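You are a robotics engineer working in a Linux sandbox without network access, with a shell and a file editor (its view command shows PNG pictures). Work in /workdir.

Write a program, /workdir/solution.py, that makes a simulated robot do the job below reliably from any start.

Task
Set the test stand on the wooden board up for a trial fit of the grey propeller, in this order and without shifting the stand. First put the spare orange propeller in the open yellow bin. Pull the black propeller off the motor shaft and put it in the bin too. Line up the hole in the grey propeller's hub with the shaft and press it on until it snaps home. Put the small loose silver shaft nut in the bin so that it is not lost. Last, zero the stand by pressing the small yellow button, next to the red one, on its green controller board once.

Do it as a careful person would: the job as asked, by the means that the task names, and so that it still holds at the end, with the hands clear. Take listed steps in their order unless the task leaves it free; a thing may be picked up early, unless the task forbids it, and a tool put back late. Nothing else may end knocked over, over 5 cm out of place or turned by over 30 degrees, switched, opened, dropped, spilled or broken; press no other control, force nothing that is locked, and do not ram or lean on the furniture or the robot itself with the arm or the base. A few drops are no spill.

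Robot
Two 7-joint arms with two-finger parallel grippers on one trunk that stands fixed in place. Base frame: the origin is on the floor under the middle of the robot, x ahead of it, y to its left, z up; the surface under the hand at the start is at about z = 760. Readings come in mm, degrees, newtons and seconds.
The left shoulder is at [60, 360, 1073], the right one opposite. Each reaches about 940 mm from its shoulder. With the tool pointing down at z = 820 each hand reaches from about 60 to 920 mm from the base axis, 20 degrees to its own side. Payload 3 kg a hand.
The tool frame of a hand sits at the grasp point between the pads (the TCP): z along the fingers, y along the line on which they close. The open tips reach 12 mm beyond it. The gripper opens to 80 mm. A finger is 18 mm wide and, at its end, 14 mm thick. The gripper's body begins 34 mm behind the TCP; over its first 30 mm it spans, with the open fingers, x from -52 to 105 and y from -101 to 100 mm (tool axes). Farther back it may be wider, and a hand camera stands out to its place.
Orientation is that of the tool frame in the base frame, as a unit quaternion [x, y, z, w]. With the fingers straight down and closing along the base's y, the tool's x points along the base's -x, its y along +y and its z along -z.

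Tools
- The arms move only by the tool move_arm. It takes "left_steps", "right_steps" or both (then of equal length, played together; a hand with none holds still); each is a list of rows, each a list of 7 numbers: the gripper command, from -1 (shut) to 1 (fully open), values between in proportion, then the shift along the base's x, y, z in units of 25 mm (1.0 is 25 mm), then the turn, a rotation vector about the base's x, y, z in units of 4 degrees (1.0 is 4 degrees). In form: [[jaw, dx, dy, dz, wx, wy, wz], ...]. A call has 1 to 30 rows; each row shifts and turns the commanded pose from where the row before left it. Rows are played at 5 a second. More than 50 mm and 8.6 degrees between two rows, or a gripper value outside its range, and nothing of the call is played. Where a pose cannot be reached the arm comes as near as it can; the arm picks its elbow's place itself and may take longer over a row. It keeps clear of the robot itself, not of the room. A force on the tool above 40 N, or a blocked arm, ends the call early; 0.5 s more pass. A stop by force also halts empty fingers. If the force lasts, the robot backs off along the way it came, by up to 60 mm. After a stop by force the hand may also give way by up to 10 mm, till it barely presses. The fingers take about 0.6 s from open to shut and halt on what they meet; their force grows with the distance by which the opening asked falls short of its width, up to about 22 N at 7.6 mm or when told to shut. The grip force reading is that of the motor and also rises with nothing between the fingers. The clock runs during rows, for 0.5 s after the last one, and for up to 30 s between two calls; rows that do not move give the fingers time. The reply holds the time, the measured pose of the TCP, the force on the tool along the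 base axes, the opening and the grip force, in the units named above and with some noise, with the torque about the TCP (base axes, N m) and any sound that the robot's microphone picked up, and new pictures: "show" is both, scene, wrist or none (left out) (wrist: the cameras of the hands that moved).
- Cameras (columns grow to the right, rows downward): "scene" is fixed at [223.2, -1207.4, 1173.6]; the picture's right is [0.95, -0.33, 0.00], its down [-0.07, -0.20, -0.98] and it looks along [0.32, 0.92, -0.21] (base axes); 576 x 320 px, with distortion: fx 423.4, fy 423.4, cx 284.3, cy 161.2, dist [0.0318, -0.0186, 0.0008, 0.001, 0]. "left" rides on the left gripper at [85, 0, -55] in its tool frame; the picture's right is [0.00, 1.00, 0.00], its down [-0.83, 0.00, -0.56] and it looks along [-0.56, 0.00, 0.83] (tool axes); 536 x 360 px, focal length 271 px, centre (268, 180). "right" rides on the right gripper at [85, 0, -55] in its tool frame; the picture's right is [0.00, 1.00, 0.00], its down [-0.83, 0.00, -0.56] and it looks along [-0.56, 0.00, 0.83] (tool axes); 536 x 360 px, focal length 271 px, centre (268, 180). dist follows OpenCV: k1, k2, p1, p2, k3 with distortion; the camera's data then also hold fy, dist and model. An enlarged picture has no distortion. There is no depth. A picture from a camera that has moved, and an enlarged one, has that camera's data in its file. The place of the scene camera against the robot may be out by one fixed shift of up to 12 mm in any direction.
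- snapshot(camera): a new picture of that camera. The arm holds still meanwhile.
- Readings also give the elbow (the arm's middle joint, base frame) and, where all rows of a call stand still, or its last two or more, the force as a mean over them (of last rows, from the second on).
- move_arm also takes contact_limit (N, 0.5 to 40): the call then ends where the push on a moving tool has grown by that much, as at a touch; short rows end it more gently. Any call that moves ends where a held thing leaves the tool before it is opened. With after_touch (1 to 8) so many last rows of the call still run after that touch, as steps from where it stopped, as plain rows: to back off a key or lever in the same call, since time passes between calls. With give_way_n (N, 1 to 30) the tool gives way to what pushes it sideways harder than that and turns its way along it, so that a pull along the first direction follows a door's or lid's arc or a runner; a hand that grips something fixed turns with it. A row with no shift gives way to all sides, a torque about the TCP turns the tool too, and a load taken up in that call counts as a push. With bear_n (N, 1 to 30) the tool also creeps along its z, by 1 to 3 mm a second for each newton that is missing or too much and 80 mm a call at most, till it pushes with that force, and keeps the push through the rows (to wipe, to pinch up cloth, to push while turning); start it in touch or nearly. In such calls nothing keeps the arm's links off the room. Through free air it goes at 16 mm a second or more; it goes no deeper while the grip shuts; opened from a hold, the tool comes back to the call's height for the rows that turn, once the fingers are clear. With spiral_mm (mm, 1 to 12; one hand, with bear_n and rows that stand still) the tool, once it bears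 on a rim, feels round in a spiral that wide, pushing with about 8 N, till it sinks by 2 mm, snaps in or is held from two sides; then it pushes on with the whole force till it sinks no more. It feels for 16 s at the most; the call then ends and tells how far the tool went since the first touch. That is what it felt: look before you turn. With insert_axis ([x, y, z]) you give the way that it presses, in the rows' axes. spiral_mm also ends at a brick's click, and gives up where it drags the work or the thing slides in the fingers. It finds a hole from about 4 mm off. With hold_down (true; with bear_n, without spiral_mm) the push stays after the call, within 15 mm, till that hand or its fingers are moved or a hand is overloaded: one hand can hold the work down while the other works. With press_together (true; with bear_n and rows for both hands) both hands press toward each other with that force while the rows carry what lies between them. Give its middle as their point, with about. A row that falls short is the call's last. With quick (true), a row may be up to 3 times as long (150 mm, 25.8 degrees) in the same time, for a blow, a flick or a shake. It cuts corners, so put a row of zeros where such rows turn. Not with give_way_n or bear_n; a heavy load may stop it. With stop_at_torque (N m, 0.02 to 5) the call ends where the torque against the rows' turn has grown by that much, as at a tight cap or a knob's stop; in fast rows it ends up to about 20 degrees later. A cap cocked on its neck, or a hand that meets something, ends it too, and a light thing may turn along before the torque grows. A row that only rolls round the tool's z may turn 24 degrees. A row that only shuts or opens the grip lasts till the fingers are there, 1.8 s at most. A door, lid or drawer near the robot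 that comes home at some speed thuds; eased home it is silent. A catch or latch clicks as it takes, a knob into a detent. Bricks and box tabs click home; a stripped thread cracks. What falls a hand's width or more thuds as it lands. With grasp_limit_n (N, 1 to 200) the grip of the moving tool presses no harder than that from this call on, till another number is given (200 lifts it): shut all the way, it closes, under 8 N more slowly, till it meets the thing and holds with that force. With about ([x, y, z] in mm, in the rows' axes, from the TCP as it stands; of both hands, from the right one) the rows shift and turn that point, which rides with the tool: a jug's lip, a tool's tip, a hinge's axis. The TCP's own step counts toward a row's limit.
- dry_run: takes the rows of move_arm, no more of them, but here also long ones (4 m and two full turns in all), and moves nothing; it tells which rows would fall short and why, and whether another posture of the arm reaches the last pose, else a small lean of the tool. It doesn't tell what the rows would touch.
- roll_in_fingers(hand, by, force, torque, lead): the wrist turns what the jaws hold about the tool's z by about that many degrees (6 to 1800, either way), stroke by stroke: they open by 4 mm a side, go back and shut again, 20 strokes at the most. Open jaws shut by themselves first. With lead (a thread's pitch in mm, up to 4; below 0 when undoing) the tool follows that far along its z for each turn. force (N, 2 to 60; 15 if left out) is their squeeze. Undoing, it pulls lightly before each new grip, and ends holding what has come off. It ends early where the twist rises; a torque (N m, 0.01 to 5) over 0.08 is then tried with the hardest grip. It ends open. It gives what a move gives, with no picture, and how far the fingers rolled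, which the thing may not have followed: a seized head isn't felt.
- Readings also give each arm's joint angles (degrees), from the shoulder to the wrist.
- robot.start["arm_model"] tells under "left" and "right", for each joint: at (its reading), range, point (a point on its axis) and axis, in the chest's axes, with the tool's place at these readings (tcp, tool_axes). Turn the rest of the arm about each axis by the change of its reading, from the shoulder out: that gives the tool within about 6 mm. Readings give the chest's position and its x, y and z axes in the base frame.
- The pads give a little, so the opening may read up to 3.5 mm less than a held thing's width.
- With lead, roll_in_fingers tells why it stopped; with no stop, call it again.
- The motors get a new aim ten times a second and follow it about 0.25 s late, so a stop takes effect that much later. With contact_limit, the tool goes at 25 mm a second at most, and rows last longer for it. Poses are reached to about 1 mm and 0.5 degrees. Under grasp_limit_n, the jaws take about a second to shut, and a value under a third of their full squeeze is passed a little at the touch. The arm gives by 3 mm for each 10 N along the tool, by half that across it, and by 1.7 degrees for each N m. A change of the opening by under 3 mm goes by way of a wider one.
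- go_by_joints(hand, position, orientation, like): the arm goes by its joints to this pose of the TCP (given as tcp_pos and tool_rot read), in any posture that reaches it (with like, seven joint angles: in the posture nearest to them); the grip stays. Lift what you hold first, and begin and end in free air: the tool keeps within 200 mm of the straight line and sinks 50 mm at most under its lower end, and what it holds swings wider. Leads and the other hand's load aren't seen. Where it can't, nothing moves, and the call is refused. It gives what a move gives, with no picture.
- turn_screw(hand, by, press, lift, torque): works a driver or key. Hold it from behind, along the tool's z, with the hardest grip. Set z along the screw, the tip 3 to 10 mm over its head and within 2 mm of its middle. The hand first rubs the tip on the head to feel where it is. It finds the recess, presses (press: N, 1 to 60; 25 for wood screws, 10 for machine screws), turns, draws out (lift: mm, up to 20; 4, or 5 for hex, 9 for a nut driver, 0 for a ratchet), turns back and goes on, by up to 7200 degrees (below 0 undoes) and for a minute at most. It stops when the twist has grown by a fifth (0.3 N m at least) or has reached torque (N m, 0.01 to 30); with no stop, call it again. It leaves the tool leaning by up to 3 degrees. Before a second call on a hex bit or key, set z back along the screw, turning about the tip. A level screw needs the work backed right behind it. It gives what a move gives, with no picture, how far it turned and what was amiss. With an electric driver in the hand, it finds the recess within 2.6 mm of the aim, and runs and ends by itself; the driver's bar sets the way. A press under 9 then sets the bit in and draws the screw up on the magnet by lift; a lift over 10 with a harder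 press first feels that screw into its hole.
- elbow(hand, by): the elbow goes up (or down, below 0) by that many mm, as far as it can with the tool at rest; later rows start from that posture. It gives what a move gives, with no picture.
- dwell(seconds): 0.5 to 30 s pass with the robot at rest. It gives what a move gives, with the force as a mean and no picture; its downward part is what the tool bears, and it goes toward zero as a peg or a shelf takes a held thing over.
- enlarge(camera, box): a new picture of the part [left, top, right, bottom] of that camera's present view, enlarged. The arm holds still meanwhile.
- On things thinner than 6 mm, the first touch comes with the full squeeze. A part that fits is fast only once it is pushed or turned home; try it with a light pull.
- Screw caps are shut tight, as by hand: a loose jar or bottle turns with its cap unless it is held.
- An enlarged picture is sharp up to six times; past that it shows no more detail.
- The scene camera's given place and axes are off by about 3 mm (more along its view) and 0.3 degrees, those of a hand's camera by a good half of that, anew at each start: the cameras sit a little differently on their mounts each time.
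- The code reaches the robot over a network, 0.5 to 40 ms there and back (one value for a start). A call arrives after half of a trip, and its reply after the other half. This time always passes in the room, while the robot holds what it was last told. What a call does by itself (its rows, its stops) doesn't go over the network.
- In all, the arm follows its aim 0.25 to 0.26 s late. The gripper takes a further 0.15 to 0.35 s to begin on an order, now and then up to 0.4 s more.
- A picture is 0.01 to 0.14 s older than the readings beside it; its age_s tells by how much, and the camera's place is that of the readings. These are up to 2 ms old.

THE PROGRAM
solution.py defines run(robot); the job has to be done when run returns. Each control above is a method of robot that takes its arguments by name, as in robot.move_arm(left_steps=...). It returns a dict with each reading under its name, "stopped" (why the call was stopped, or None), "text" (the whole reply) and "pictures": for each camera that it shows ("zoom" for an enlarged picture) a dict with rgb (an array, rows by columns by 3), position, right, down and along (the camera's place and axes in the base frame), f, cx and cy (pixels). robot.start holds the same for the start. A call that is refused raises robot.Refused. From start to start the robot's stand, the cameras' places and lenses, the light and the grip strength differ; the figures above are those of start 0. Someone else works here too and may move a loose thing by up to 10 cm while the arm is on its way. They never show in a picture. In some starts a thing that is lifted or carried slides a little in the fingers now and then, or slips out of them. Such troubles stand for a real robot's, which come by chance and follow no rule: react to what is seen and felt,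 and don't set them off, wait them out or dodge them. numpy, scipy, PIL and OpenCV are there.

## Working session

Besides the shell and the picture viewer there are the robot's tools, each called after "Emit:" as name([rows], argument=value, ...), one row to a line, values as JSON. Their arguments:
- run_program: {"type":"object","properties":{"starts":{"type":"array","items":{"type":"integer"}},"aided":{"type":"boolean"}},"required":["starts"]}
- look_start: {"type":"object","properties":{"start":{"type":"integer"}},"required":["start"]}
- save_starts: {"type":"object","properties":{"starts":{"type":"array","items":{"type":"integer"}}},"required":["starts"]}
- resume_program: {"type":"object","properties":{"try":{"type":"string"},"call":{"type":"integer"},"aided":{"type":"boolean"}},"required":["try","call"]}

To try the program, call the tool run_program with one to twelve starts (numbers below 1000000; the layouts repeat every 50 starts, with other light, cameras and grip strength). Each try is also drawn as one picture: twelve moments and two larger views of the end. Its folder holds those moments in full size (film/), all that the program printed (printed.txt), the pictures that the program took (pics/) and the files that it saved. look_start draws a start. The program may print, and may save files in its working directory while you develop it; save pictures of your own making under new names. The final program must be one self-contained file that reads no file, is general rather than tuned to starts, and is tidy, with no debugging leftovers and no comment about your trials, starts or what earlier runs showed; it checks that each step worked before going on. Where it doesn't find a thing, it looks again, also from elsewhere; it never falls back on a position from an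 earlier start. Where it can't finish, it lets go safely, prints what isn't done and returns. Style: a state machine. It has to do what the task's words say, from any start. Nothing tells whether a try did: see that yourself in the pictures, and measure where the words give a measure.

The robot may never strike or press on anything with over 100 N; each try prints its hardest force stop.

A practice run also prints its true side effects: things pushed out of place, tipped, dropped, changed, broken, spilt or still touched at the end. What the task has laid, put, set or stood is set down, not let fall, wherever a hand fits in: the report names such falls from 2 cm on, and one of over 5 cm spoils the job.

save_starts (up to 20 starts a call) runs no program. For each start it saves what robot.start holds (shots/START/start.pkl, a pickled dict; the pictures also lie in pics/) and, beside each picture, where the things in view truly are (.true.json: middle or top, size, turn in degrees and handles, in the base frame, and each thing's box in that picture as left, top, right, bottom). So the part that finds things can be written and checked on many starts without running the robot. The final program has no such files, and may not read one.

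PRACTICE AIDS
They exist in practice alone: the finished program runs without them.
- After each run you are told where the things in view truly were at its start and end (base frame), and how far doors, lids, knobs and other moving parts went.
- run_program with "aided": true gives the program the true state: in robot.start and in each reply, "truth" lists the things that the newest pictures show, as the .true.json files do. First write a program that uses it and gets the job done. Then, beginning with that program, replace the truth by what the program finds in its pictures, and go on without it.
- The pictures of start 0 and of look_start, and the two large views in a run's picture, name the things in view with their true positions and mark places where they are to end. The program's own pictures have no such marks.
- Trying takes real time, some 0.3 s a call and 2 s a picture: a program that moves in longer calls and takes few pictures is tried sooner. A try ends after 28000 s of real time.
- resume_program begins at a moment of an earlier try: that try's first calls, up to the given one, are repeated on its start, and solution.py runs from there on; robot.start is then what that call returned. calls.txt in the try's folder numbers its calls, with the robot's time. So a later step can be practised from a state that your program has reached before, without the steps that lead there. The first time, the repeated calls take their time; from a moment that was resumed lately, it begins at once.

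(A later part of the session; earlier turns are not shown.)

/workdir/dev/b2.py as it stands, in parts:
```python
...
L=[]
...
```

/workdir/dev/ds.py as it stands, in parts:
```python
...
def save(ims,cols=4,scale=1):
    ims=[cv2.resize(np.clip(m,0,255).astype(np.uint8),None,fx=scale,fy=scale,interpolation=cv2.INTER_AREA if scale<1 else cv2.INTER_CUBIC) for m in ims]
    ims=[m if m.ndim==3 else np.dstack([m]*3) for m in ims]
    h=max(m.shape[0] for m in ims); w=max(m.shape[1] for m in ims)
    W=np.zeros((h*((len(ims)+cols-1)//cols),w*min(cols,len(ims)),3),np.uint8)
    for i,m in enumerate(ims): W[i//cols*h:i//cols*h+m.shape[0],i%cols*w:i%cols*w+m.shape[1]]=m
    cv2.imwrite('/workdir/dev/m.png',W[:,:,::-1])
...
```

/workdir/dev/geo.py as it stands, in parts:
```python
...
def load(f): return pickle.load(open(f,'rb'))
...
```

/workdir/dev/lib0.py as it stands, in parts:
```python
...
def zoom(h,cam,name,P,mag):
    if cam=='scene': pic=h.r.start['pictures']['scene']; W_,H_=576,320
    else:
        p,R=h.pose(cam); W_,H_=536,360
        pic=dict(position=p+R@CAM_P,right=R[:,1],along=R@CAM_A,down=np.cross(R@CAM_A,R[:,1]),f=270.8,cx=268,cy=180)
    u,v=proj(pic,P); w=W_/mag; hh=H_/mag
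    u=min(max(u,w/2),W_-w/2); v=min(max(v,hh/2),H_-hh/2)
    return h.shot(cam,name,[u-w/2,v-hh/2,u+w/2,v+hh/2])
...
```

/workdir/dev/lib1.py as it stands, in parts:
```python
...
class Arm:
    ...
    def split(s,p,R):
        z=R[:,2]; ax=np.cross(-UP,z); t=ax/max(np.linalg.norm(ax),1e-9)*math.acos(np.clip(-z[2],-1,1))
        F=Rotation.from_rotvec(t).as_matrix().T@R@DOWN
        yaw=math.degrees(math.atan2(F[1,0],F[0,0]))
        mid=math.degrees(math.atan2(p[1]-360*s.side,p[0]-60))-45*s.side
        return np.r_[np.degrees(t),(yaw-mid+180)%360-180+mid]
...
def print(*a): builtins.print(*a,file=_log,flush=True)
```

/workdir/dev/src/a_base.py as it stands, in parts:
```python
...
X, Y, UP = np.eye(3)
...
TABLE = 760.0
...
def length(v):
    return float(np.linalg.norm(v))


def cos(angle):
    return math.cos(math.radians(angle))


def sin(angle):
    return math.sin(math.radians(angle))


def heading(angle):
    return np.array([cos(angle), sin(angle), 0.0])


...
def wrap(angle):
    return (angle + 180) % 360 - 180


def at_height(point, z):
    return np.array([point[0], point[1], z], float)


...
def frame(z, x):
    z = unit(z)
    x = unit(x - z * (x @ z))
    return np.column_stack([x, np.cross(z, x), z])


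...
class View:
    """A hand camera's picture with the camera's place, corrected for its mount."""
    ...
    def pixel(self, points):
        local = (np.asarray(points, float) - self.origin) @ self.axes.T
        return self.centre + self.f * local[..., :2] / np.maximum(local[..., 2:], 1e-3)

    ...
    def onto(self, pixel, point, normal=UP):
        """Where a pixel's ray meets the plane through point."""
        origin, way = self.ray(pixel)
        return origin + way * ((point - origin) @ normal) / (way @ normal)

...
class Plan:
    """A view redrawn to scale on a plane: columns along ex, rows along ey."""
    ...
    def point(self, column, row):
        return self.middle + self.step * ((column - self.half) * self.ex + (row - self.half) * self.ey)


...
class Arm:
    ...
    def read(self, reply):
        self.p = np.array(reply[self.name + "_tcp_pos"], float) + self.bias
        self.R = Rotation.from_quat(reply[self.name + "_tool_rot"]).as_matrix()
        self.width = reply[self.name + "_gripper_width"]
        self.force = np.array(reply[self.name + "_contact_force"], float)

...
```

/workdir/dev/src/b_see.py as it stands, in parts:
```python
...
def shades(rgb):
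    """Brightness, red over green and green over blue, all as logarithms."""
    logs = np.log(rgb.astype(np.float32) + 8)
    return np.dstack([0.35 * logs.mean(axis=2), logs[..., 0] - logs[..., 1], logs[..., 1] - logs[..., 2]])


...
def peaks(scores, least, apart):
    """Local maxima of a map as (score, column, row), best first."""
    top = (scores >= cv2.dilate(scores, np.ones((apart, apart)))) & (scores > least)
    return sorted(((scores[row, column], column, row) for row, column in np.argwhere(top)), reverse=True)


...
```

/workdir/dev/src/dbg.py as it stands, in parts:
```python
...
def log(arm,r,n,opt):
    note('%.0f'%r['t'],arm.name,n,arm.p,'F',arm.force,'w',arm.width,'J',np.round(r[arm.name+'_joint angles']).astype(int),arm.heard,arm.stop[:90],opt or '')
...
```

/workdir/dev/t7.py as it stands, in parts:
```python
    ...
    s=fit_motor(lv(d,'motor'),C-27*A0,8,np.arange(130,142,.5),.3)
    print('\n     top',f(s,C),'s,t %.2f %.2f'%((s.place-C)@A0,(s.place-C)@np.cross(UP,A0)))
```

Emit:
run_program(starts=[15,16,17,18,19,20], aided=true)

```text
start 15: the program crashed; ended at 44 s after 24 calls; force stops 0; side effects: none; picture: runs/040_start15/film.png
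truly, at the start (base frame, mm): orange propeller middle [500.0, -220.0, 765.0], turned -90.0 degrees; parts bin middle [500.0, 230.0, 822.0], turned -90.0 degrees; motor bell middle [777.0, -63.0, 874.0], turned to 0.0 degrees (shut 0.0, open 360.0); black propeller middle [761.0, -47.0, 874.0], turned -134.0 degrees; spinner nut middle [593.0, -120.0, 765.0], turned -90.0 degrees; marker pen middle [410.0, -400.0, 769.0], turned -90.0 degrees; 4 mm hex key middle [680.0, -415.0, 762.0], turned -70.0 degrees; pliers middle [735.0, 267.0, 768.0], turned -8.0 degrees; big battery middle [780.0, -180.0, 781.0], turned 148.0 degrees; small battery middle [735.0, -530.0, 778.0], turned 178.0 degrees; logger's USB plug middle [807.0, -399.0, 764.0], turned 96.0 degrees
truly, at the end (base frame, mm): orange propeller middle [500.0, -220.0, 765.0], turned -90.0 degrees; parts bin middle [500.0, 230.0, 822.0], turned -90.0 degrees; motor bell middle [777.0, -63.0, 874.0], turned to 0.0 degrees (shut 0.0, open 360.0); black propeller middle [761.0, -47.0, 874.0], turned -134.0 degrees; spinner nut middle [593.0, -120.0, 765.0], turned -90.0 degrees; jumper wire middle [911.0, -102.0, 824.0]; module plug middle [833.0, -31.0, 773.0], turned 106.0 degrees; big battery middle [780.0, -180.0, 781.0], turned 148.0 degrees; thrust stand middle [867.0, -116.0, 825.0], turned -90.0 degrees; jumper wire middle [924.0, -98.0, 830.0]; taped harness middle [881.0, -40.0, 794.0]; motor wire middle [880.0, -22.0, 796.0]; motor wire middle [883.0, -26.0, 796.0]; motor wire middle [880.0, -18.0, 792.0]; jumper wire middle [918.0, -99.0, 819.0]; jumper wire middle [919.0, -140.0, 832.0]
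truly, parts that move: motor bell turns from 0 (shut) to 360 (open) degrees: 0 at the start, 0 to 0 on the way, 0 at the end; zero button slides from 0 (shut) to 1 (open) mm: -0 at the start, -0 to -0 on the way, -0 at the end
Traceback (most recent call last):
  File "solution.py", line 1547, in run
    others=[(job.seen[k.name],k) for k in (ORANGE,GREY)]
             ~~~~~~~~^^^^^^^^
KeyError: 'orange propeller'

start 16: the program ran to its end; ended at 388 s after 258 calls; force stops 0; side effects: none; picture: runs/040_start16/film.png
truly, at the start (base frame, mm): orange propeller middle [550.0, -270.0, 765.0], turned -90.0 degrees; parts bin middle [550.0, 180.0, 822.0], turned -90.0 degrees; motor bell middle [827.0, -113.0, 874.0], turned to 0.0 degrees (shut 0.0, open 360.0); black propeller middle [811.0, -97.0, 874.0], turned -134.0 degrees; spinner nut middle [643.0, -170.0, 765.0], turned -90.0 degrees; marker pen middle [460.0, -450.0, 769.0], turned -90.0 degrees; 4 mm hex key middle [730.0, -465.0, 762.0], turned -70.0 degrees; small battery middle [785.0, -580.0, 778.0], turned 178.0 degrees; big battery middle [830.0, -230.0, 781.0], turned 148.0 degrees; logger's USB plug middle [857.0, -449.0, 764.0], turned 96.0 degrees
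truly, at the end (base frame, mm): orange propeller middle [550.0, -270.0, 765.0], turned -90.0 degrees; parts bin middle [550.0, 180.0, 822.0], turned -90.0 degrees; motor bell middle [827.0, -113.0, 874.0], turned to 0.0 degrees (shut 0.0, open 360.0); black propeller middle [811.0, -97.0, 874.0], turned -134.0 degrees; spinner nut middle [677.0, -196.0, 765.0], turned 125.0 degrees; big battery middle [830.0, -230.0, 781.0], turned 148.0 degrees; grey propeller middle [580.0, -50.0, 765.0], turned 0.0 degrees; thrust stand middle [917.0, -166.0, 825.0], turned -90.0 degrees; controller board middle [905.0, -197.0, 784.0], turned -29.0 degrees; jumper wire middle [961.0, -152.0, 824.0]; jumper wire middle [969.0, -190.0, 832.0]; jumper wire middle [974.0, -148.0, 830.0]; taped harness middle [931.0, -90.0, 794.0]; jumper wire middle [968.0, -149.0, 819.0]; jumper wire middle [984.0, -170.0, 831.0]; jumper wire middle [966.0, -145.0, 796.0]
truly, parts that move: motor bell turns from 0 (shut) to 360 (open) degrees: 0 at the start, 0 to 0 on the way, 0 at the end; zero button slides from 0 (shut) to 1 (open) mm: -0 at the start, -0 to -0 on the way, -0 at the end

start 17: the program ran to its end; ended at 372 s after 251 calls; force stops 2, the hardest at 40 N; side effects: none; picture: runs/040_start17/film.png
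truly, at the start (base frame, mm): orange propeller middle [450.0, -220.0, 765.0], turned -90.0 degrees; parts bin middle [450.0, 230.0, 822.0], turned -90.0 degrees; motor bell middle [727.0, -63.0, 874.0], turned to 0.0 degrees (shut 0.0, open 360.0); black propeller middle [711.0, -47.0, 874.0], turned -134.0 degrees; spinner nut middle [543.0, -120.0, 765.0], turned -90.0 degrees; pliers middle [685.0, 267.0, 768.0], turned -8.0 degrees; 4 mm hex key middle [630.0, -415.0, 762.0], turned -70.0 degrees; motor wire middle [830.0, -22.0, 796.0]; motor wire middle [830.0, -18.0, 792.0]; marker pen middle [360.0, -400.0, 769.0], turned -90.0 degrees; sleeved power module middle [824.0, 12.0, 773.0], turned 161.0 degrees; motor wire middle [833.0, -26.0, 796.0]; module plug middle [783.0, -31.0, 773.0], turned 106.0 degrees; module lead middle [807.0, -21.0, 774.0]; taped harness middle [831.0, -39.0, 794.0]; big battery middle [730.0, -180.0, 781.0], turned 148.0 degrees
truly, at the end (base frame, mm): orange propeller middle [450.0, -220.0, 765.0], turned -90.0 degrees; parts bin middle [450.0, 230.0, 822.0], turned -90.0 degrees; motor bell middle [727.0, -63.0, 874.0], turned to 0.0 degrees (shut 0.0, open 360.0); black propeller middle [711.0, -47.0, 874.0], turned -134.0 degrees; spinner nut middle [521.0, -151.0, 767.0], turned 75.0 degrees; grey propeller middle [480.0, 0.0, 765.0], turned -1.0 degrees; big battery middle [730.0, -180.0, 781.0], turned 148.0 degrees; thrust stand middle [817.0, -115.0, 825.0], turned -90.0 degrees; controller board middle [805.0, -147.0, 784.0], turned -29.0 degrees; module plug middle [783.0, -31.0, 773.0], turned 106.0 degrees; plug adapter middle [681.0, 397.0, 764.0], turned -75.0 degrees; jumper wire middle [861.0, -102.0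, 824.0]; jumper wire middle [869.0, -140.0, 832.0]; module lead middle [807.0, -21.0, 774.0]; taped harness middle [831.0, -39.0, 794.0]; 4 mm hex key middle [630.0, -415.0, 762.0], turned -70.0 degrees
truly, parts that move: motor bell turns from 0 (shut) to 360 (open) degrees: 0 at the start, 0 to 0 on the way, 0 at the end

start 18: the program ran to its end; ended at 118 s after 72 calls; force stops 0; side effects: none; picture: runs/040_start18/film.png
truly, at the start (base frame, mm): orange propeller middle [500.0, -270.0, 765.0], turned -90.0 degrees; parts bin middle [500.0, 180.0, 822.0], turned -90.0 degrees; motor bell middle [777.0, -113.0, 874.0], turned to 0.0 degrees (shut 0.0, open 360.0); black propeller middle [761.0, -97.0, 874.0], turned -134.0 degrees; spinner nut middle [593.0, -170.0, 765.0], turned -90.0 degrees; pliers middle [735.0, 217.0, 768.0], turned -8.0 degrees
truly, at the end (base frame, mm): orange propeller middle [500.0, -270.0, 765.0], turned -90.0 degrees; parts bin middle [500.0, 180.0, 822.0], turned -90.0 degrees; motor bell middle [777.0, -113.0, 874.0], turned to 0.0 degrees (shut 0.0, open 360.0); black propeller middle [761.0, -97.0, 874.0], turned -134.0 degrees; spinner nut middle [832.0, 35.0, 765.0], turned -142.0 degrees; marker pen middle [410.0, -450.0, 769.0], turned -90.0 degrees; motor wire middle [880.0, -72.0, 796.0]; motor wire middle [880.0, -68.0, 792.0]; motor wire middle [883.0, -76.0, 796.0]; sleeved power module middle [874.0, -38.0, 773.0], turned 161.0 degrees; pliers middle [735.0, 217.0, 768.0], turned -8.0 degrees; taped harness middle [881.0, -89.0, 794.0]; module lead middle [857.0, -71.0, 774.0]; throttle tester middle [959.0, -71.0, 801.0], turned -103.0 degrees; module lead middle [855.0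, -73.0, 773.0]; silicone soldering mat middle [944.0, 210.0, 761.0], turned -93.0 degrees
truly, parts that move: motor bell turns from 0 (shut) to 360 (open) degrees: 0 at the start, 0 to 0 on the way, 0 at the end; throttle knob turns from 0 (shut) to 270 (open) degrees: -0 at the start, -0 to -0 on the way, -0 at the end

start 19: the program ran to its end; ended at 97 s after 60 calls; force stops 0; side effects: spinner was dropped, not set down; spinner nut was let fall 20 cm into its place; picture: runs/040_start19/film.png
truly, at the start (base frame, mm): orange propeller middle [550.0, -220.0, 765.0], turned -90.0 degrees; parts bin middle [550.0, 230.0, 822.0], turned -90.0 degrees; motor bell middle [827.0, -63.0, 874.0], turned to 0.0 degrees (shut 0.0, open 360.0); black propeller middle [811.0, -47.0, 874.0], turned -134.0 degrees; spinner nut middle [643.0, -120.0, 765.0], turned -90.0 degrees; grey propeller middle [580.0, 0.0, 765.0], turned 0.0 degrees; pliers middle [785.0, 267.0, 768.0], turned -8.0 degrees
truly, at the end (base frame, mm): orange propeller middle [550.0, -220.0, 765.0], turned -90.0 degrees; parts bin middle [550.0, 230.0, 822.0], turned -90.0 degrees; motor bell middle [827.0, -63.0, 874.0], turned to 0.0 degrees (shut 0.0, open 360.0); black propeller middle [811.0, -47.0, 874.0], turned -134.0 degrees; spinner nut middle [579.0, 253.0, 769.0], turned -139.0 degrees; pliers middle [785.0, 267.0, 768.0], turned -8.0 degrees; plug adapter middle [781.0, 396.0, 764.0], turned -75.0 degrees; grey propeller middle [580.0, 0.0, 765.0], turned 0.0 degrees; marker pen middle [460.0, -400.0, 769.0], turned -90.0 degrees; cross screwdriver middle [920.0, 463.0, 775.0], turned 3.0 degrees; blue power board middle [965.0, 355.0, 764.0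], turned -78.0 degrees; 4 mm hex key middle [730.0, -415.0, 762.0], turned -70.0 degrees; silicone soldering mat middle [994.0, 260.0, 761.0], turned -93.0 degrees; sleeved power module middle [924.0, 12.0, 773.0], turned 161.0 degrees; soldering iron middle [968.0, 530.0, 803.0], turned 0.0 degrees; taped harness middle [931.0, -40.0, 794.0]
truly, parts that move: motor bell turns from 0 (shut) to 360 (open) degrees: 0 at the start, 0 to 0 on the way, 0 at the end; zero button slides from 0 (shut) to 1 (open) mm: -0 at the start, -0 to -0 on the way, -0 at the end

start 20: the program ran to its end; ended at 330 s after 238 calls; force stops 0; side effects: none; picture: runs/040_start20/film.png
truly, at the start (base frame, mm): orange propeller middle [550.0, -270.0, 765.0], turned -90.0 degrees; parts bin middle [550.0, 180.0, 822.0], turned -90.0 degrees; motor bell middle [827.0, -113.0, 874.0], turned to 0.0 degrees (shut 0.0, open 360.0); black propeller middle [811.0, -97.0, 874.0], turned -134.0 degrees; spinner nut middle [643.0, -170.0, 765.0], turned -90.0 degrees; marker pen middle [460.0, -450.0, 769.0], turned -90.0 degrees; 4 mm hex key middle [730.0, -465.0, 762.0], turned -70.0 degrees; pliers middle [785.0, 217.0, 768.0], turned -8.0 degrees; big battery middle [830.0, -230.0, 781.0], turned 148.0 degrees; small battery middle [785.0, -580.0, 778.0], turned 178.0 degrees
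truly, at the end (base frame, mm): orange propeller middle [550.0, -270.0, 765.0], turned -90.0 degrees; parts bin middle [550.0, 180.0, 822.0], turned -90.0 degrees; motor bell middle [827.0, -113.0, 874.0], turned to 0.0 degrees (shut 0.0, open 360.0); black propeller middle [811.0, -97.0, 874.0], turned -134.0 degrees; spinner nut middle [588.0, -76.0, 765.0], turned 70.0 degrees; marker pen middle [460.0, -450.0, 769.0], turned -90.0 degrees; 4 mm hex key middle [730.0, -465.0, 762.0], turned -70.0 degrees; plug adapter middle [781.0, 347.0, 764.0], turned -75.0 degrees
truly, parts that move: motor bell turns from 0 (shut) to 360 (open) degrees: 0 at the start, 0 to 0 on the way, 0 at the end; zero button slides from 0 (shut) to 1 (open) mm: -0 at the start, -0 to -0 on the way, -0 at the end
```

```bash
cd /workdir; for s in 16 17 18 19 20; do echo == $s; grep -E '^(NUT|GRIP|TROUBLE|lost|no grip)' runs/040_start$s/log.txt | cut -c1-110 | paste -sd' ' | sed 's/NUT/\nNUT/g; s/\(0\.[0-9][0-9]\)[0-9]*/\1/g'; done; cat > dev/nd.py <<'EOF'
exec(open('/workdir/dev/ds.py').read())
def mk(d):
    v=View.__new__(View); v.__dict__.update(d); return v
ND=[(f[14:-9],k,mk(d),t) for f in sorted(glob.glob('/workdir/runs/*/nuts.pkl')) for k,d,t in pickle.load(open(f,'rb'))]
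EOF
cat > /tmp/v.py <<'EOF'
exec(open('/workdir/dev/nd.py').read())
save([Plan(v,np.array(t['centre']),15,0.25).rgb for n,k,v,t in ND if k=='close'],10,1)
EOF
python /tmp/v.py
```

```text
== 16

NUT 0 [ 643. -170.  765.] -90.0 90 GRIP False 0.1 0 -1.0 
NUT 1 [ 656. -113.  765.] -137.0 90 GRIP True 9.1 0 -1.0 
NUT 2 [ 619. -155.  765.] -129.0 90 GRIP True 9.0 0 -1.0 
NUT 3 [723. -45. 765.] -64.0 116 GRIP True 9.3 0 -0.86 
NUT 4 [ 573. -150.  767.] -165.0 0 GRIP True 9.6 0 1.0 
NUT 5 [662. -93. 767.] 38.0 0 GRIP True 9.0 0 1.0 
NUT 6 [ 611. -217.  765.] 47.0 90 GRIP True 9.2 0 1.0 
NUT 7 [617.   9. 765.] 41.0 116 GRIP True 9.1 20 0.93 
NUT 8 [ 576. -141.  765.] 116.0 116 GRIP True 9.4 0 1.0 
NUT 9 [752. -68. 765.] 30.0 116 GRIP True 9.1 -20 0.93
== 17

NUT 0 [ 543. -120.  765.] -90.0 90 GRIP True 9.2 0 -1.0 
NUT 1 [586.  50. 765.] -119.0 90 GRIP True 8.9 0 -1.0 
NUT 2 [472. -96. 765.] -103.0 90 GRIP True 9.1 0 -1.0 
NUT 3 [533.  33. 765.] -64.0 90 GRIP True 9.0 0 -1.0 
NUT 4 [ 584. -128.  765.] -31.0 90 GRIP False 0.0 -20 -0.93 
NUT 5 [527. -85. 765.] 96.0 116 GRIP True 9.4 0 1.0 
NUT 6 [ 480. -141.  765.] 69.0 90 GRIP True 8.9 0 1.0 
NUT 7 [641.  41. 765.] 64.0 90 GRIP True 9.1 0 1.0 
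NUT 8 [ 484. -105.  765.] 121.0 90 GRIP True 9.0 0 1.0 
NUT 9 [617. -78. 765.] 79.0 116 GRIP True 9.2 -20 0.81
== 18

NUT 0 [ 593. -170.  765.] -90.0 90 GRIP True 8.8 0 -1.0 
NUT 1 [793.  30. 765.] -117.0 116 GRIP True 8.6 -20 -0.81 
NUT 2 [832.  35. 765.] -142.0 116 no grip
== 19

NUT 0 [ 643. -120.  765.] -90.0 90 GRIP True 9.1 0 -1.0 TROUBLE the right arm was stopped (out of reach) 
NUT 1 [579. 253. 769.] -139.0 90 no grip
== 20

NUT 0 [ 643. -170.  765.] -90.0 90 GRIP True 9.2 0 -1.0 
NUT 1 [719. -73. 765.] -176.0 116 GRIP True 13.0 0 -0.86 
NUT 2 [600. -94. 765.] 172.0 90 GRIP True 9.2 0 1.0 
NUT 3 [674. -99. 765.] 62.0 90 GRIP False 0.1 0 1.0 
NUT 4 [588. -76. 765.] 70.0 90 TROUBLE the fingers did not meet the table where it should be 
NUT 5 [588. -76. 765.] 70.0 90 TROUBLE the fingers did not meet the table where it should be 
NUT 6 [588. -76. 765.] 70.0 90 TROUBLE the fingers did not meet the table where it should be 
NUT 7 [588. -76. 765.] 70.0 90 TROUBLE the fingers did not meet the table where it should be 
NUT 8 [588. -76. 765.] 70.0 90 TROUBLE the fingers did not meet the table where it should be 
NUT 9 [588. -76. 765.] 70.0 90 TROUBLE the fingers did not meet the table where it should be
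```

View /workdir/dev/m.png

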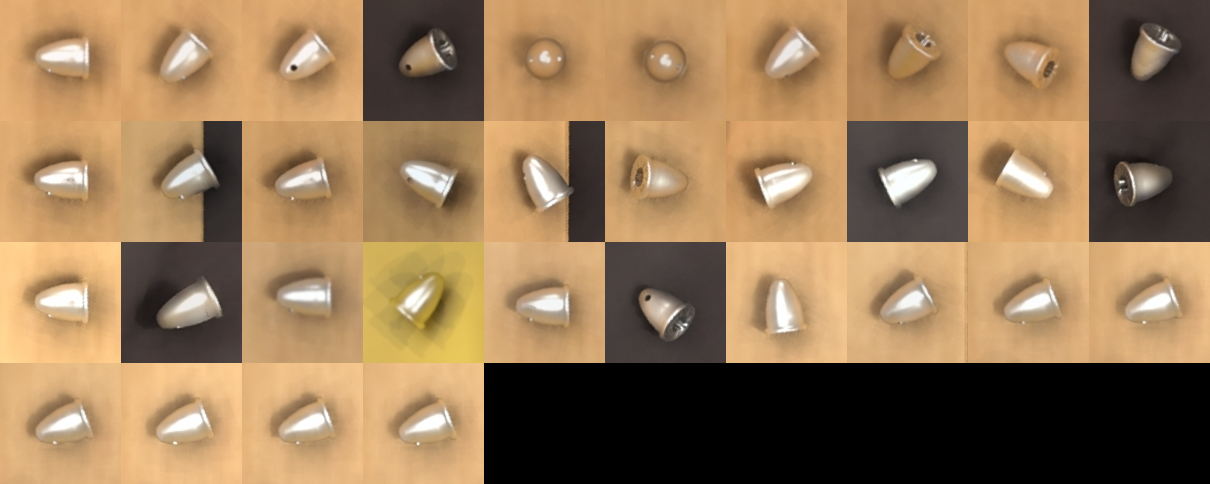

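```bash
cd /workdir; cat > dev/nutfit.py <<'EOF'
NUT_PROFILE = [(-6.6, 5.2), (-5.8, 5.2), (-2.5, 4.6), (1.5, 3.9), (4.4, 2.8), (6.0, 1.5), (6.6, 0.5)]  # along its axis, radius
NUT_DIPS = (0, 26, -90)

def normals_of(plan, blur=1.15, floor=0.0045, rel=0.03):
    smooth = cv2.GaussianBlur(np.log(plan.rgb + 8), (0, 0), blur)
    slope = cv2.Sobel(smooth, -1, 1, 0) + 1j * cv2.Sobel(smooth, -1, 0, 1)
    energy = (np.abs(slope) ** 2).mean(axis=2)
    faint = floor + rel * cv2.dilate(energy, np.ones((9, 9)))
    return (slope ** 2).mean(axis=2) / (energy + faint) * plan.seen

def nut_outline(axis, sight, scale=1):
    ring = np.array([[cos(a), sin(a), 0] for a in range(0, 360, 15)]) @ frame(axis, np.array([0.3,0.2,1.]) if abs(axis[2])<.9 else X).T
    body = np.vstack([ahead * axis + radius * ring for ahead, radius in NUT_PROFILE])*scale
    flat = body - body[:, 2:] * sight / sight[2]
    normals = np.exp(1j * np.radians(np.arange(0, 360, 5)))
    hull = cv2.convexHull(flat[:, :2].astype(np.float32))[:, 0] @ [1, 1j]
    hull = np.append(hull, hull[0])
    way = np.append(0, np.cumsum(np.abs(np.diff(hull))))
    points = np.interp(np.linspace(0, way[-1], 48, endpoint=False), way, hull)
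    return points, 1j*np.exp(1j*np.angle(np.roll(points, -1) - np.roll(points, 1)))

def fit_nut(view, place, reach, step=0.3, scale=1, **kw):
    plan = Plan(view, at_height(place, TABLE + 5.5), reach + 16, step)
    N = normals_of(plan, **kw)
    n = int(reach/step); ticks=np.arange(-n,n+1)
    best=(-9,)
    for dip, angle in [(-90,0)]+list(itertools.product((0,26), range(0,360,10))):
        axis = heading(angle)*cos(dip)-UP*sin(dip)
        points, normals = nut_outline(axis, plan.middle - view.origin, scale)
        c=np.rint(points.real/step).astype(int)+plan.half; r=np.rint(points.imag/step).astype(int)+plan.half
        S=np.array([(N[y-n:y+n+1,x-n:x+n+1]*np.conj(m)**2).real for x,y,m in zip(c,r,normals)])
        Q=S.reshape(6,8,*S.shape[1:]).mean(axis=1)
        sc=0.7*Q.mean(axis=0)+0.3*Q.min(axis=0)
        y,x=np.unravel_index(sc.argmax(),sc.shape)
        if sc[y,x]>best[0]: best=(sc[y,x],plan.point(plan.half+x-n,plan.half+y-n),dip,angle,points)
    return best
EOF
cat > /tmp/v.py <<'EOF'
exec(open('/workdir/dev/nd.py').read()); exec(open('/workdir/dev/nutfit.py').read())
ims=[]
import time;t0=time.time()
for kind in ('close','near'):
  out=[]
  for n,k,v,t in ND:
    if k!=kind: continue
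    c=np.array(t['centre']); s,p,dip,ang,pts=fit_nut(v,c,6)
    out.append('%.2f/%.1f/%d:%d/%d'%(s,length((p-c)[:2]),t['tilt'],dip,wrap(ang-t['yaw']+90)))
    pl=Plan(v,p,15,0.25); im=pl.rgb.copy()
    for q in pts: im[int(round(q.imag*4+pl.half)),int(round(q.real*4+pl.half))]=(0,255,0)
    ims.append(im)
  print(kind,' '.join(out))
print(time.time()-t0)
save(ims[:28]+ims[34:66],10,1)
EOF
python /tmp/v.py
```

```text
close 0.73/0.8/90:0/0 0.62/0.3/90:0/7 0.70/0.7/90:0/-1 0.81/0.7/116:26/-46 0.71/3.9/0:26/105 0.66/0.7/0:-90/52 0.75/0.9/90:0/-177 0.64/4.7/116:26/-61 0.60/0.7/116:26/-176 0.85/0.9/116:26/-180 0.69/0.4/90:0/0 0.65/2.6/90:26/-1 0.61/0.3/90:0/3 0.66/1.1/90:0/4 0.67/2.2/90:26/11 0.57/3.4/116:26/4 0.85/0.3/90:0/1 0.79/1.3/90:0/-4 0.71/0.3/90:0/-1 0.84/0.4/116:26/1 0.72/0.6/90:0/0 0.82/2.4/116:26/-3 0.60/3.6/90:26/-10 0.52/0.9/90:0/169 0.61/0.7/90:0/0 0.85/1.9/116:26/126 0.65/3.4/90:26/-172 0.64/0.3/90:26/-172 0.56/2.3/90:26/170 0.58/1.6/90:0/-180 0.57/2.3/90:26/170 0.59/1.6/90:26/-170 0.59/1.9/90:26/170 0.58/2.4/90:26/170
near 0.09/7.7/90:26/-100 0.75/0.3/90:26/-3 0.77/0.4/90:0/-1 0.89/0.6/116:26/-56 0.49/0.3/0:0/15 0.72/1.1/0:0/2 0.77/0.3/90:26/-177 0.80/1.9/116:26/179 0.65/0.9/116:26/-176 0.89/0.6/116:26/-180 0.69/0.7/90:0/-10 0.85/0.3/90:0/-1 0.70/0.4/90:0/3 0.66/1.5/90:0/4 0.32/8.1/90:0/-139 0.54/2.4/116:26/-6 0.53/1.9/90:0/1 0.62/0.3/90:0/6 0.59/2.2/90:0/-1 0.79/4.4/116:26/-39 0.70/0.3/90:26/0 0.89/1.5/116:26/-3 0.64/0.4/90:0/-10 0.68/0.3/90:0/0 0.84/2.0/116:26/126 0.73/0.4/90:0/178 0.19/4.8/90:0/-52 0.69/1.3/90:0/-180 0.70/0.9/90:0/-180 0.73/0.6/90:26/-180 0.69/0.3/90:26/-180 0.72/0.6/90:26/-180 0.68/0.9/90:0/-180
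10.370005130767822
```

View /workdir/dev/m.png

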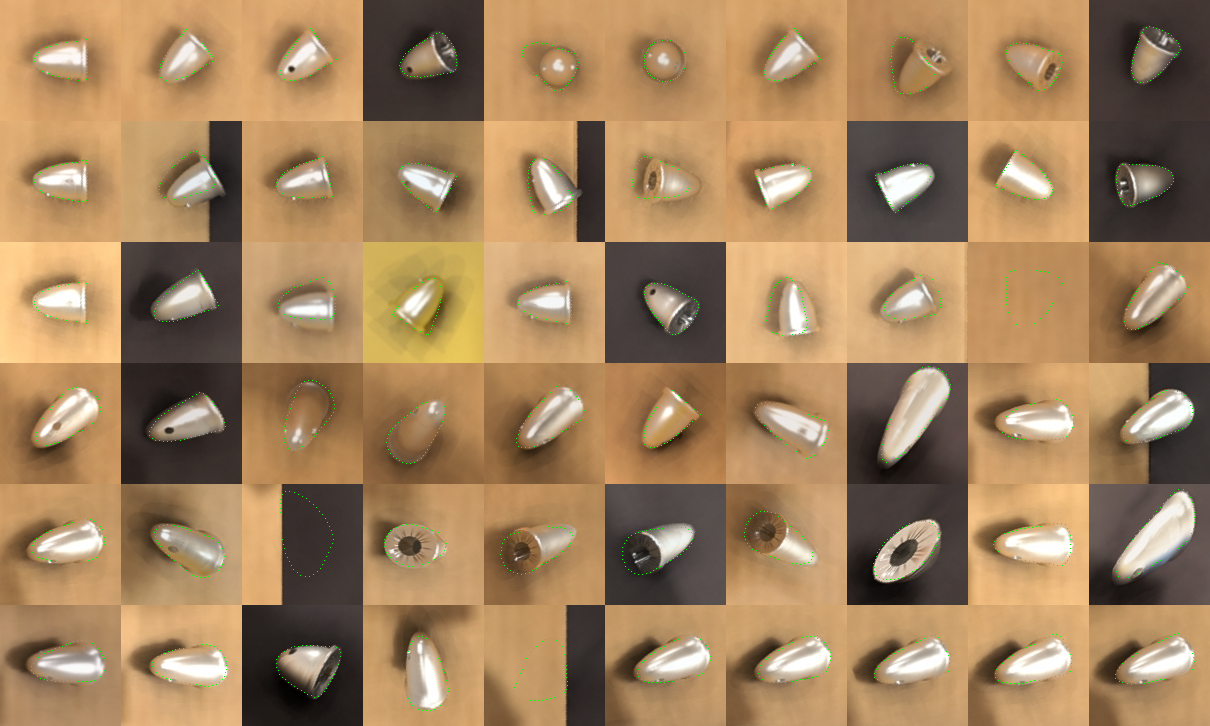

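```bash
cd /workdir; cat >> dev/nutfit.py <<'EOF'

def speckle(image, mask, blur, window):
    smooth = cv2.GaussianBlur(image, (0, 0), blur)
    dx, dy = cv2.Sobel(smooth, -1, 1, 0), cv2.Sobel(smooth, -1, 0, 1)
    xx, xy, yy = (cv2.GaussianBlur(product.sum(axis=2) * mask, (0, 0), window) for product in (dx * dx, dx * dy, dy * dy))
    return np.sqrt(np.maximum((xx + yy) / 2 - np.hypot((xx - yy) / 2, xy), 0))

def specks(view, middle, reach, eps=0.03, r0=15, r1=22):
    plan = Plan(view, at_height(middle, TABLE + 5.5), reach + 25, 1)
    seen = cv2.erode(plan.seen.astype(np.uint8), np.ones((7, 7)))
    S = speckle(shades(plan.rgb), seen, 1, 3.5)
    apart = np.hypot(*np.mgrid[-r1:r1+1, -r1:r1+1]); ring = ((apart > r0) & (apart <= r1)).astype(np.float32)
    around = cv2.filter2D(S, -1, ring / ring.sum())
    lone = (S - around) / (S + around + eps) * (np.hypot(plan.x, plan.y) < reach)
    return [(s, plan.point(c, r), S[r, c], around[r, c]) for s, c, r in peaks(lone, 0.2, 15)]
EOF
cat > /tmp/v.py <<'EOF'
exec(open('/workdir/dev/nd.py').read()); exec(open('/workdir/dev/nutfit.py').read())
ims=[]
for n,k,v,t in ND:
    if k!='wide' or n=='040_start20' and t['yaw']==70 and ims[-1:]!=[] and len(ims)>27: continue
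    c=np.array(t['centre']); L=specks(v,v.onto(v.centre,UP*TABLE),300)
    r=[i for i,x in enumerate(L) if length((x[1]-c)[:2])<8]
    print(n,c,t['tilt'],len(L),r and (r[0],'%.2f %.3f %.3f %.1f'%(L[r[0]][0],L[r[0]][2],L[r[0]][3],length((L[r[0]][1]-c)[:2]))),'| others',' '.join('%.2f'%x[0] for i,x in enumerate(L[:6]) if i not in r))
    im=v.rgb.copy()
    for x in L[:12]: cv2.circle(im,tuple(int(q) for q in v.pixel(x[1])),8,(0,255,0) if x[0]>0.45 else (0,0,255),1)
    ims.append(im)
save([ims[i] for i in (3,4,11,19,21,25)],2,1)
EOF
python /tmp/v.py
```

```text
040_start16 [ 643. -170.  765.] 90 76 (4, '0.73 0.299 0.034 6.6') | others 0.81 0.77 0.77 0.74 0.73
040_start16 [ 656. -113.  765.] 90 70 (9, '0.72 0.236 0.026 6.2') | others 0.80 0.79 0.77 0.76 0.75 0.73
040_start16 [ 619. -155.  765.] 90 73 (3, '0.75 0.271 0.027 5.6') | others 0.80 0.79 0.76 0.74 0.73
040_start16 [723. -45. 765.] 116 105 (0, '0.75 0.353 0.037 2.5') | others 0.74 0.74 0.73 0.73 0.72
040_start16 [ 573. -150.  767.] 0 84 (1, '0.78 0.259 0.019 1.3') | others 0.83 0.77 0.77 0.75 0.72
040_start16 [662. -93. 767.] 0 101 (3, '0.76 0.249 0.021 0.6') | others 0.78 0.78 0.76 0.75 0.74
040_start16 [ 611. -217.  765.] 90 75 (4, '0.76 0.298 0.028 6.3') | others 0.80 0.78 0.78 0.77 0.74
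040_start16 [617.   9. 765.] 116 90 (16, '0.63 0.137 0.020 6.2') | others 0.79 0.78 0.76 0.75 0.74 0.73
040_start16 [ 576. -141.  765.] 116 71 (10, '0.71 0.190 0.020 1.3') | others 0.84 0.81 0.78 0.78 0.76 0.76
040_start16 [752. -68. 765.] 116 126 (4, '0.74 0.354 0.041 3.1') | others 0.78 0.75 0.75 0.75 0.73
040_start17 [ 543. -120.  765.] 90 89 (7, '0.74 0.276 0.029 6.0') | others 0.80 0.80 0.78 0.78 0.74 0.74
040_start17 [586.  50. 765.] 90 83 (1, '0.79 0.362 0.030 3.5') | others 0.79 0.76 0.76 0.76 0.75
040_start17 [472. -96. 765.] 90 65 (6, '0.74 0.259 0.026 5.3') | others 0.84 0.79 0.78 0.75 0.74 0.74
040_start17 [533.  33. 765.] 90 78 (7, '0.76 0.302 0.029 6.1') | others 0.83 0.79 0.77 0.77 0.77 0.77
040_start17 [ 584. -128.  765.] 90 70 (11, '0.73 0.351 0.041 3.9') | others 0.85 0.83 0.83 0.81 0.81 0.78
040_start17 [527. -85. 765.] 116 63 (3, '0.76 0.235 0.019 2.8') | others 0.83 0.80 0.78 0.76 0.74
040_start17 [ 480. -141.  765.] 90 64 (7, '0.70 0.303 0.040 5.5') | others 0.83 0.78 0.77 0.75 0.73 0.73
040_start17 [641.  41. 765.] 90 106 (0, '0.77 0.401 0.038 2.4') | others 0.77 0.75 0.74 0.74 0.70
040_start17 [ 484. -105.  765.] 90 79 (5, '0.75 0.273 0.027 5.6') | others 0.84 0.80 0.78 0.75 0.75
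040_start17 [617. -78. 765.] 116 74 (10, '0.70 0.305 0.041 6.8') | others 0.86 0.80 0.78 0.77 0.74 0.74
040_start18 [ 593. -170.  765.] 90 134 (1, '0.74 0.289 0.031 3.7') | others 0.80 0.71 0.71 0.71 0.70
040_start18 [793.  30. 765.] 116 147 (1, '0.74 0.355 0.041 6.6') | others 0.75 0.71 0.71 0.71 0.70
040_start18 [832.  35. 765.] 116 145 (5, '0.70 0.336 0.048 7.3') | others 0.76 0.71 0.71 0.70 0.70
040_start19 [ 643. -120.  765.] 90 63 [] | others 0.77 0.73 0.68 0.61 0.59 0.58
040_start19 [579. 253. 769.] 90 63 (0, '0.79 0.379 0.030 4.0') | others 0.76 0.75 0.74 0.73 0.72
040_start20 [ 643. -170.  765.] 90 89 (5, '0.73 0.265 0.029 7.7') | others 0.81 0.77 0.76 0.74 0.74
040_start20 [719. -73. 765.] 116 94 (11, '0.71 0.277 0.035 5.6') | others 0.81 0.76 0.75 0.75 0.75 0.73
040_start20 [600. -94. 765.] 90 72 (10, '0.72 0.238 0.027 7.3') | others 0.79 0.78 0.78 0.76 0.76 0.74
040_start20 [674. -99. 765.] 90 106 (8, '0.69 0.258 0.035 3.5') | others 0.78 0.76 0.76 0.76 0.75 0.72
```

View /workdir/dev/m.png

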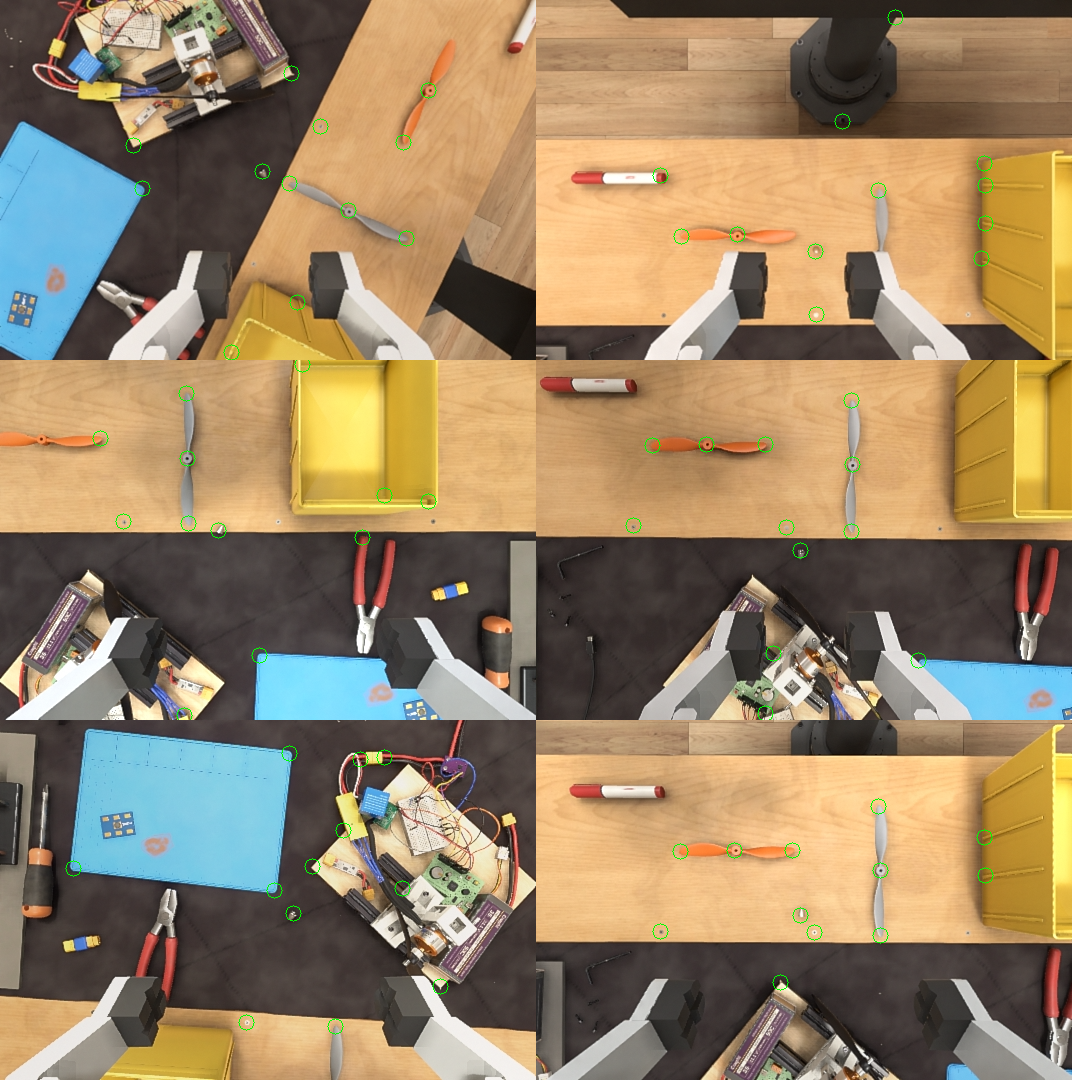

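```bash
cd /workdir; cat >> dev/nutfit.py <<'EOF'

def tensor(image, mask, blur, window):
    smooth = cv2.GaussianBlur(image, (0, 0), blur)
    dx, dy = cv2.Sobel(smooth, -1, 1, 0), cv2.Sobel(smooth, -1, 0, 1)
    xx, xy, yy = (cv2.GaussianBlur(product.sum(axis=2) * mask, (0, 0), window) for product in (dx * dx, dx * dy, dy * dy))
    return [np.sqrt(np.maximum((xx + yy) / 2 + sign*np.hypot((xx - yy) / 2, xy), 0)) for sign in (-1,1)]

def specks(view, middle, reach, eps=0.1, r0=16, r1=23, win=5, w=0.5):
    plan = Plan(view, at_height(middle, TABLE + 5.5), reach + 25, 1)
    seen = cv2.erode(plan.seen.astype(np.uint8), np.ones((7, 7)))
    S, E = tensor(shades(plan.rgb), seen, 1, win)
    apart = np.hypot(*np.mgrid[-r1:r1+1, -r1:r1+1]); ring = ((apart > r0) & (apart <= r1)).astype(np.float32)
    around = cv2.filter2D(S*(1-w)+E*w, -1, ring / ring.sum())
    lone = (S - around) / (S + around + eps) * (np.hypot(plan.x, plan.y) < reach)
    return [(s, plan.point(c, r), S[r, c], around[r, c]) for s, c, r in peaks(lone, 0.0, 15)]
EOF
cat > /tmp/v.py <<'EOF'
exec(open('/workdir/dev/nd.py').read()); exec(open('/workdir/dev/nutfit.py').read())
W=[(n,v,t) for n,k,v,t in ND if k=='wide'][:30]
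for kw in (dict(),dict(w=1),dict(w=0.3),dict(eps=0.2),dict(eps=0.2,win=4),dict(eps=0.2,win=4,w=0.3),dict(eps=0.1,win=4,w=0.3,r0=14,r1=20)):
  out=[]
  for n,v,t in W:
    c=np.array(t['centre']); L=specks(v,v.onto(v.centre,UP*TABLE),300,**kw)
    r=[i for i,x in enumerate(L) if length((x[1]-c)[:2])<10]
    out.append('%d(%.2f,%.0f)'%(r[0],L[r[0]][0],length((L[r[0]][1]-c)[:2])) if r else '-')
  print(kw,' '.join(out))
EOF
python /tmp/v.py
```

```text
{} 0(0.47,6) 2(0.43,2) 0(0.49,5) 0(0.55,3) 0(0.54,0) 0(0.45,2) 0(0.50,5) 5(0.35,6) 1(0.45,1) 0(0.53,2) 0(0.47,5) 2(0.40,3) 1(0.47,4) 2(0.45,5) 7(0.33,4) 1(0.50,3) 1(0.40,3) 0(0.55,2) 1(0.48,4) 8(0.31,2) 0(0.49,4) 0(0.50,5) 3(0.36,8) - 0(0.56,3) 0(0.45,6) 1(0.44,5) 1(0.44,5) 16(0.22,7) 7(0.29,4)
{'w': 1} 0(0.43,6) 0(0.39,2) 0(0.46,4) 0(0.51,3) 0(0.51,0) 0(0.40,2) 0(0.46,5) 0(0.32,5) 0(0.42,1) 0(0.50,2) 0(0.44,4) 5(0.24,3) 0(0.44,4) 0(0.39,6) 8(0.17,5) 0(0.47,3) 1(0.35,4) 0(0.51,2) 0(0.45,4) 3(0.25,4) 0(0.46,4) 0(0.45,4) 5(0.26,8) - 0(0.52,3) 0(0.42,6) 0(0.40,5) 0(0.40,4) 16(0.10,9) 4(0.20,5)
{'w': 0.3} 1(0.48,6) 4(0.45,3) 1(0.51,5) 0(0.56,3) 1(0.54,0) 1(0.48,1) 1(0.52,5) 10(0.36,6) 4(0.46,1) 0(0.54,3) 4(0.48,5) 1(0.48,3) 1(0.49,4) 2(0.48,5) 8(0.41,4) 1(0.51,3) 3(0.43,2) 0(0.57,2) 1(0.50,5) 12(0.35,4) 0(0.50,4) 0(0.52,5) 5(0.40,8) - 0(0.57,3) 3(0.47,6) 3(0.46,5) 3(0.45,6) 14(0.31,4) 7(0.34,5)
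{'eps': 0.2} 2(0.37,6) 4(0.33,3) 1(0.39,5) 0(0.45,3) 1(0.41,0) 1(0.35,1) 0(0.40,5) 10(0.25,6) 5(0.33,1) 0(0.43,3) 3(0.37,5) 2(0.33,3) 3(0.37,5) 2(0.36,6) 8(0.28,4) 1(0.38,3) 3(0.32,3) 0(0.46,3) 1(0.38,5) 11(0.25,2) 0(0.39,4) 0(0.41,5) 5(0.29,7) - 0(0.46,3) 4(0.35,7) 2(0.35,6) 3(0.33,6) 19(0.17,4) 7(0.23,4)
{'eps': 0.2, 'win': 4} 1(0.44,7) 3(0.39,6) 1(0.45,6) 0(0.50,3) 2(0.47,1) 1(0.42,1) 0(0.46,6) 10(0.29,6) 6(0.38,1) 0(0.49,2) 1(0.44,6) 1(0.40,4) 3(0.44,6) 2(0.44,6) 7(0.35,5) 1(0.43,3) 2(0.39,4) 0(0.53,3) 1(0.45,6) 10(0.31,3) 0(0.45,5) 0(0.47,7) 4(0.36,7) - 0(0.52,4) 3(0.42,8) 2(0.42,6) 3(0.40,7) 16(0.24,6) 5(0.30,5)
{'eps': 0.2, 'win': 4, 'w': 0.3} 3(0.45,7) 8(0.40,6) 1(0.46,6) 0(0.51,3) 3(0.47,1) 3(0.44,1) 2(0.47,6) 18(0.30,6) 8(0.39,1) 0(0.50,3) 4(0.45,6) 1(0.46,4) 5(0.45,6) 2(0.46,6) 7(0.40,5) 3(0.44,3) 4(0.41,4) 0(0.54,3) 1(0.46,6) 13(0.34,7) 1(0.46,5) 0(0.49,7) 7(0.40,7) - 0(0.53,4) 5(0.43,8) 3(0.43,6) 4(0.41,7) 15(0.30,4) 7(0.33,4)
{'eps': 0.1, 'win': 4, 'w': 0.3, 'r0': 14, 'r1': 20} 1(0.52,7) 1(0.49,5) 1(0.53,6) 0(0.59,3) 1(0.58,0) 0(0.56,1) 1(0.54,6) 11(0.40,6) 5(0.49,1) 0(0.56,3) 2(0.52,6) 1(0.49,4) 2(0.51,6) 2(0.53,6) 7(0.43,5) 1(0.55,3) 3(0.47,3) 0(0.58,3) 1(0.53,6) 10(0.40,6) 0(0.54,4) 0(0.54,7) 0(0.48,7) - 0(0.59,3) 1(0.51,8) 2(0.51,6) 2(0.49,7) 12(0.36,6) 4(0.42,4)
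```

```bash
cd /workdir; cat > /tmp/v.py <<'EOF'
exec(open('/workdir/dev/nd.py').read()); exec(open('/workdir/dev/nutfit.py').read())
P=[(v,np.array(t['centre'])) for n,k,v,t in ND if k=='close'][:30]
Ng=[]
for f in sorted(glob.glob('/workdir/runs/039_start12/pics/*zoom.png')):
    v=pic(f)
    if int(f.split('/')[-1][:3])<150 or v.axes[2,2]>-0.8: continue
    m=v.onto(v.centre,UP*(TABLE+5))
    for s in specks(v,m,70,w=1)[:2]:
        if length((s[1]-[651,-257,0])[:2])>15: Ng.append((v,s[1]))
print(len(Ng))
for kw in (dict(),dict(floor=0.02),dict(floor=0.02,blur=0.8),dict(floor=0.06,blur=0.8),dict(floor=0.02,blur=0.8,rel=0.1),dict(floor=0.02,blur=0.8,scale=0.97),dict(floor=0.02,blur=0.8,scale=1.03)):
    r=[fit_nut(v,c,6,**kw) for v,c in P]; e=np.array([length((x[1]-c)[:2]) for x,(v,c) in zip(r,P)]); s=np.sort([x[0] for x in r])
    ng=np.sort([fit_nut(v,c,8,**kw)[0] for v,c in Ng])
    print(kw,'err %.2f'%e.mean(),(e>2.5).sum(),'%.1f'%e.max(),'pos',s[:5],'%.2f'%np.median(s),'neg',ng[-6:])
EOF
python /tmp/v.py
```

```text
76
{} err 1.48 6 4.7 pos [0.52 0.56 0.57 0.58 0.6 ] 0.66 neg [0.53 0.55 0.56 0.64 0.66 0.7 ]
{'floor': 0.02} err 1.46 5 4.7 pos [0.48 0.49 0.5  0.51 0.54] 0.63 neg [0.52 0.55 0.56 0.61 0.61 0.69]
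{'floor': 0.02, 'blur': 0.8} err 1.34 5 4.5 pos [0.52 0.52 0.53 0.53 0.54] 0.62 neg [0.51 0.52 0.52 0.57 0.61 0.62]
{'floor': 0.06, 'blur': 0.8} err 1.13 2 4.7 pos [0.44 0.45 0.46 0.46 0.46] 0.58 neg [0.49 0.5  0.51 0.53 0.54 0.6 ]
{'floor': 0.02, 'blur': 0.8, 'rel': 0.1} err 1.42 6 4.5 pos [0.43 0.44 0.44 0.45 0.45] 0.54 neg [0.42 0.43 0.43 0.44 0.49 0.54]
{'floor': 0.02, 'blur': 0.8, 'scale': 0.97} err 1.37 4 4.7 pos [0.52 0.53 0.55 0.56 0.57] 0.64 neg [0.54 0.54 0.54 0.55 0.58 0.6 ]
{'floor': 0.02, 'blur': 0.8, 'scale': 1.03} err 1.55 6 4.7 pos [0.51 0.51 0.52 0.53 0.54] 0.58 neg [0.5  0.51 0.51 0.53 0.53 0.69]
```

```bash
cd /workdir; cat > /tmp/v.py <<'EOF'
exec(open('/workdir/dev/nd.py').read()); exec(open('/workdir/dev/nutfit.py').read())
Ng=[]
for f in sorted(glob.glob('/workdir/runs/039_start12/pics/*zoom.png')):
    v=pic(f)
    if int(f.split('/')[-1][:3])<150 or v.axes[2,2]>-0.8: continue
    m=v.onto(v.centre,UP*(TABLE+5))
    for s in specks(v,m,70,w=1)[:2]:
        if length((s[1]-[651,-257,0])[:2])>15: Ng.append((v,s))
R=sorted([(fit_nut(v,s[1],8,floor=0.02,blur=0.8,scale=0.97),v,s) for v,s in Ng],key=lambda r:-r[0][0])
ims=[]
for (s,p,dip,ang,pts),v,sp in R[:20]:
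    pl=Plan(v,p,20,0.3); im=pl.rgb.copy()
    for q in pts: im[int(round(q.imag/.3+pl.half)),int(round(q.real/.3+pl.half))]=(0,255,0)
    cv2.putText(im,'%.2f %.2f'%(s,sp[0]),(2,12),0,0.45,(0,255,255)); ims.append(im)
save(ims,10,1)
EOF
python /tmp/v.py
```

```text
(no output)
```

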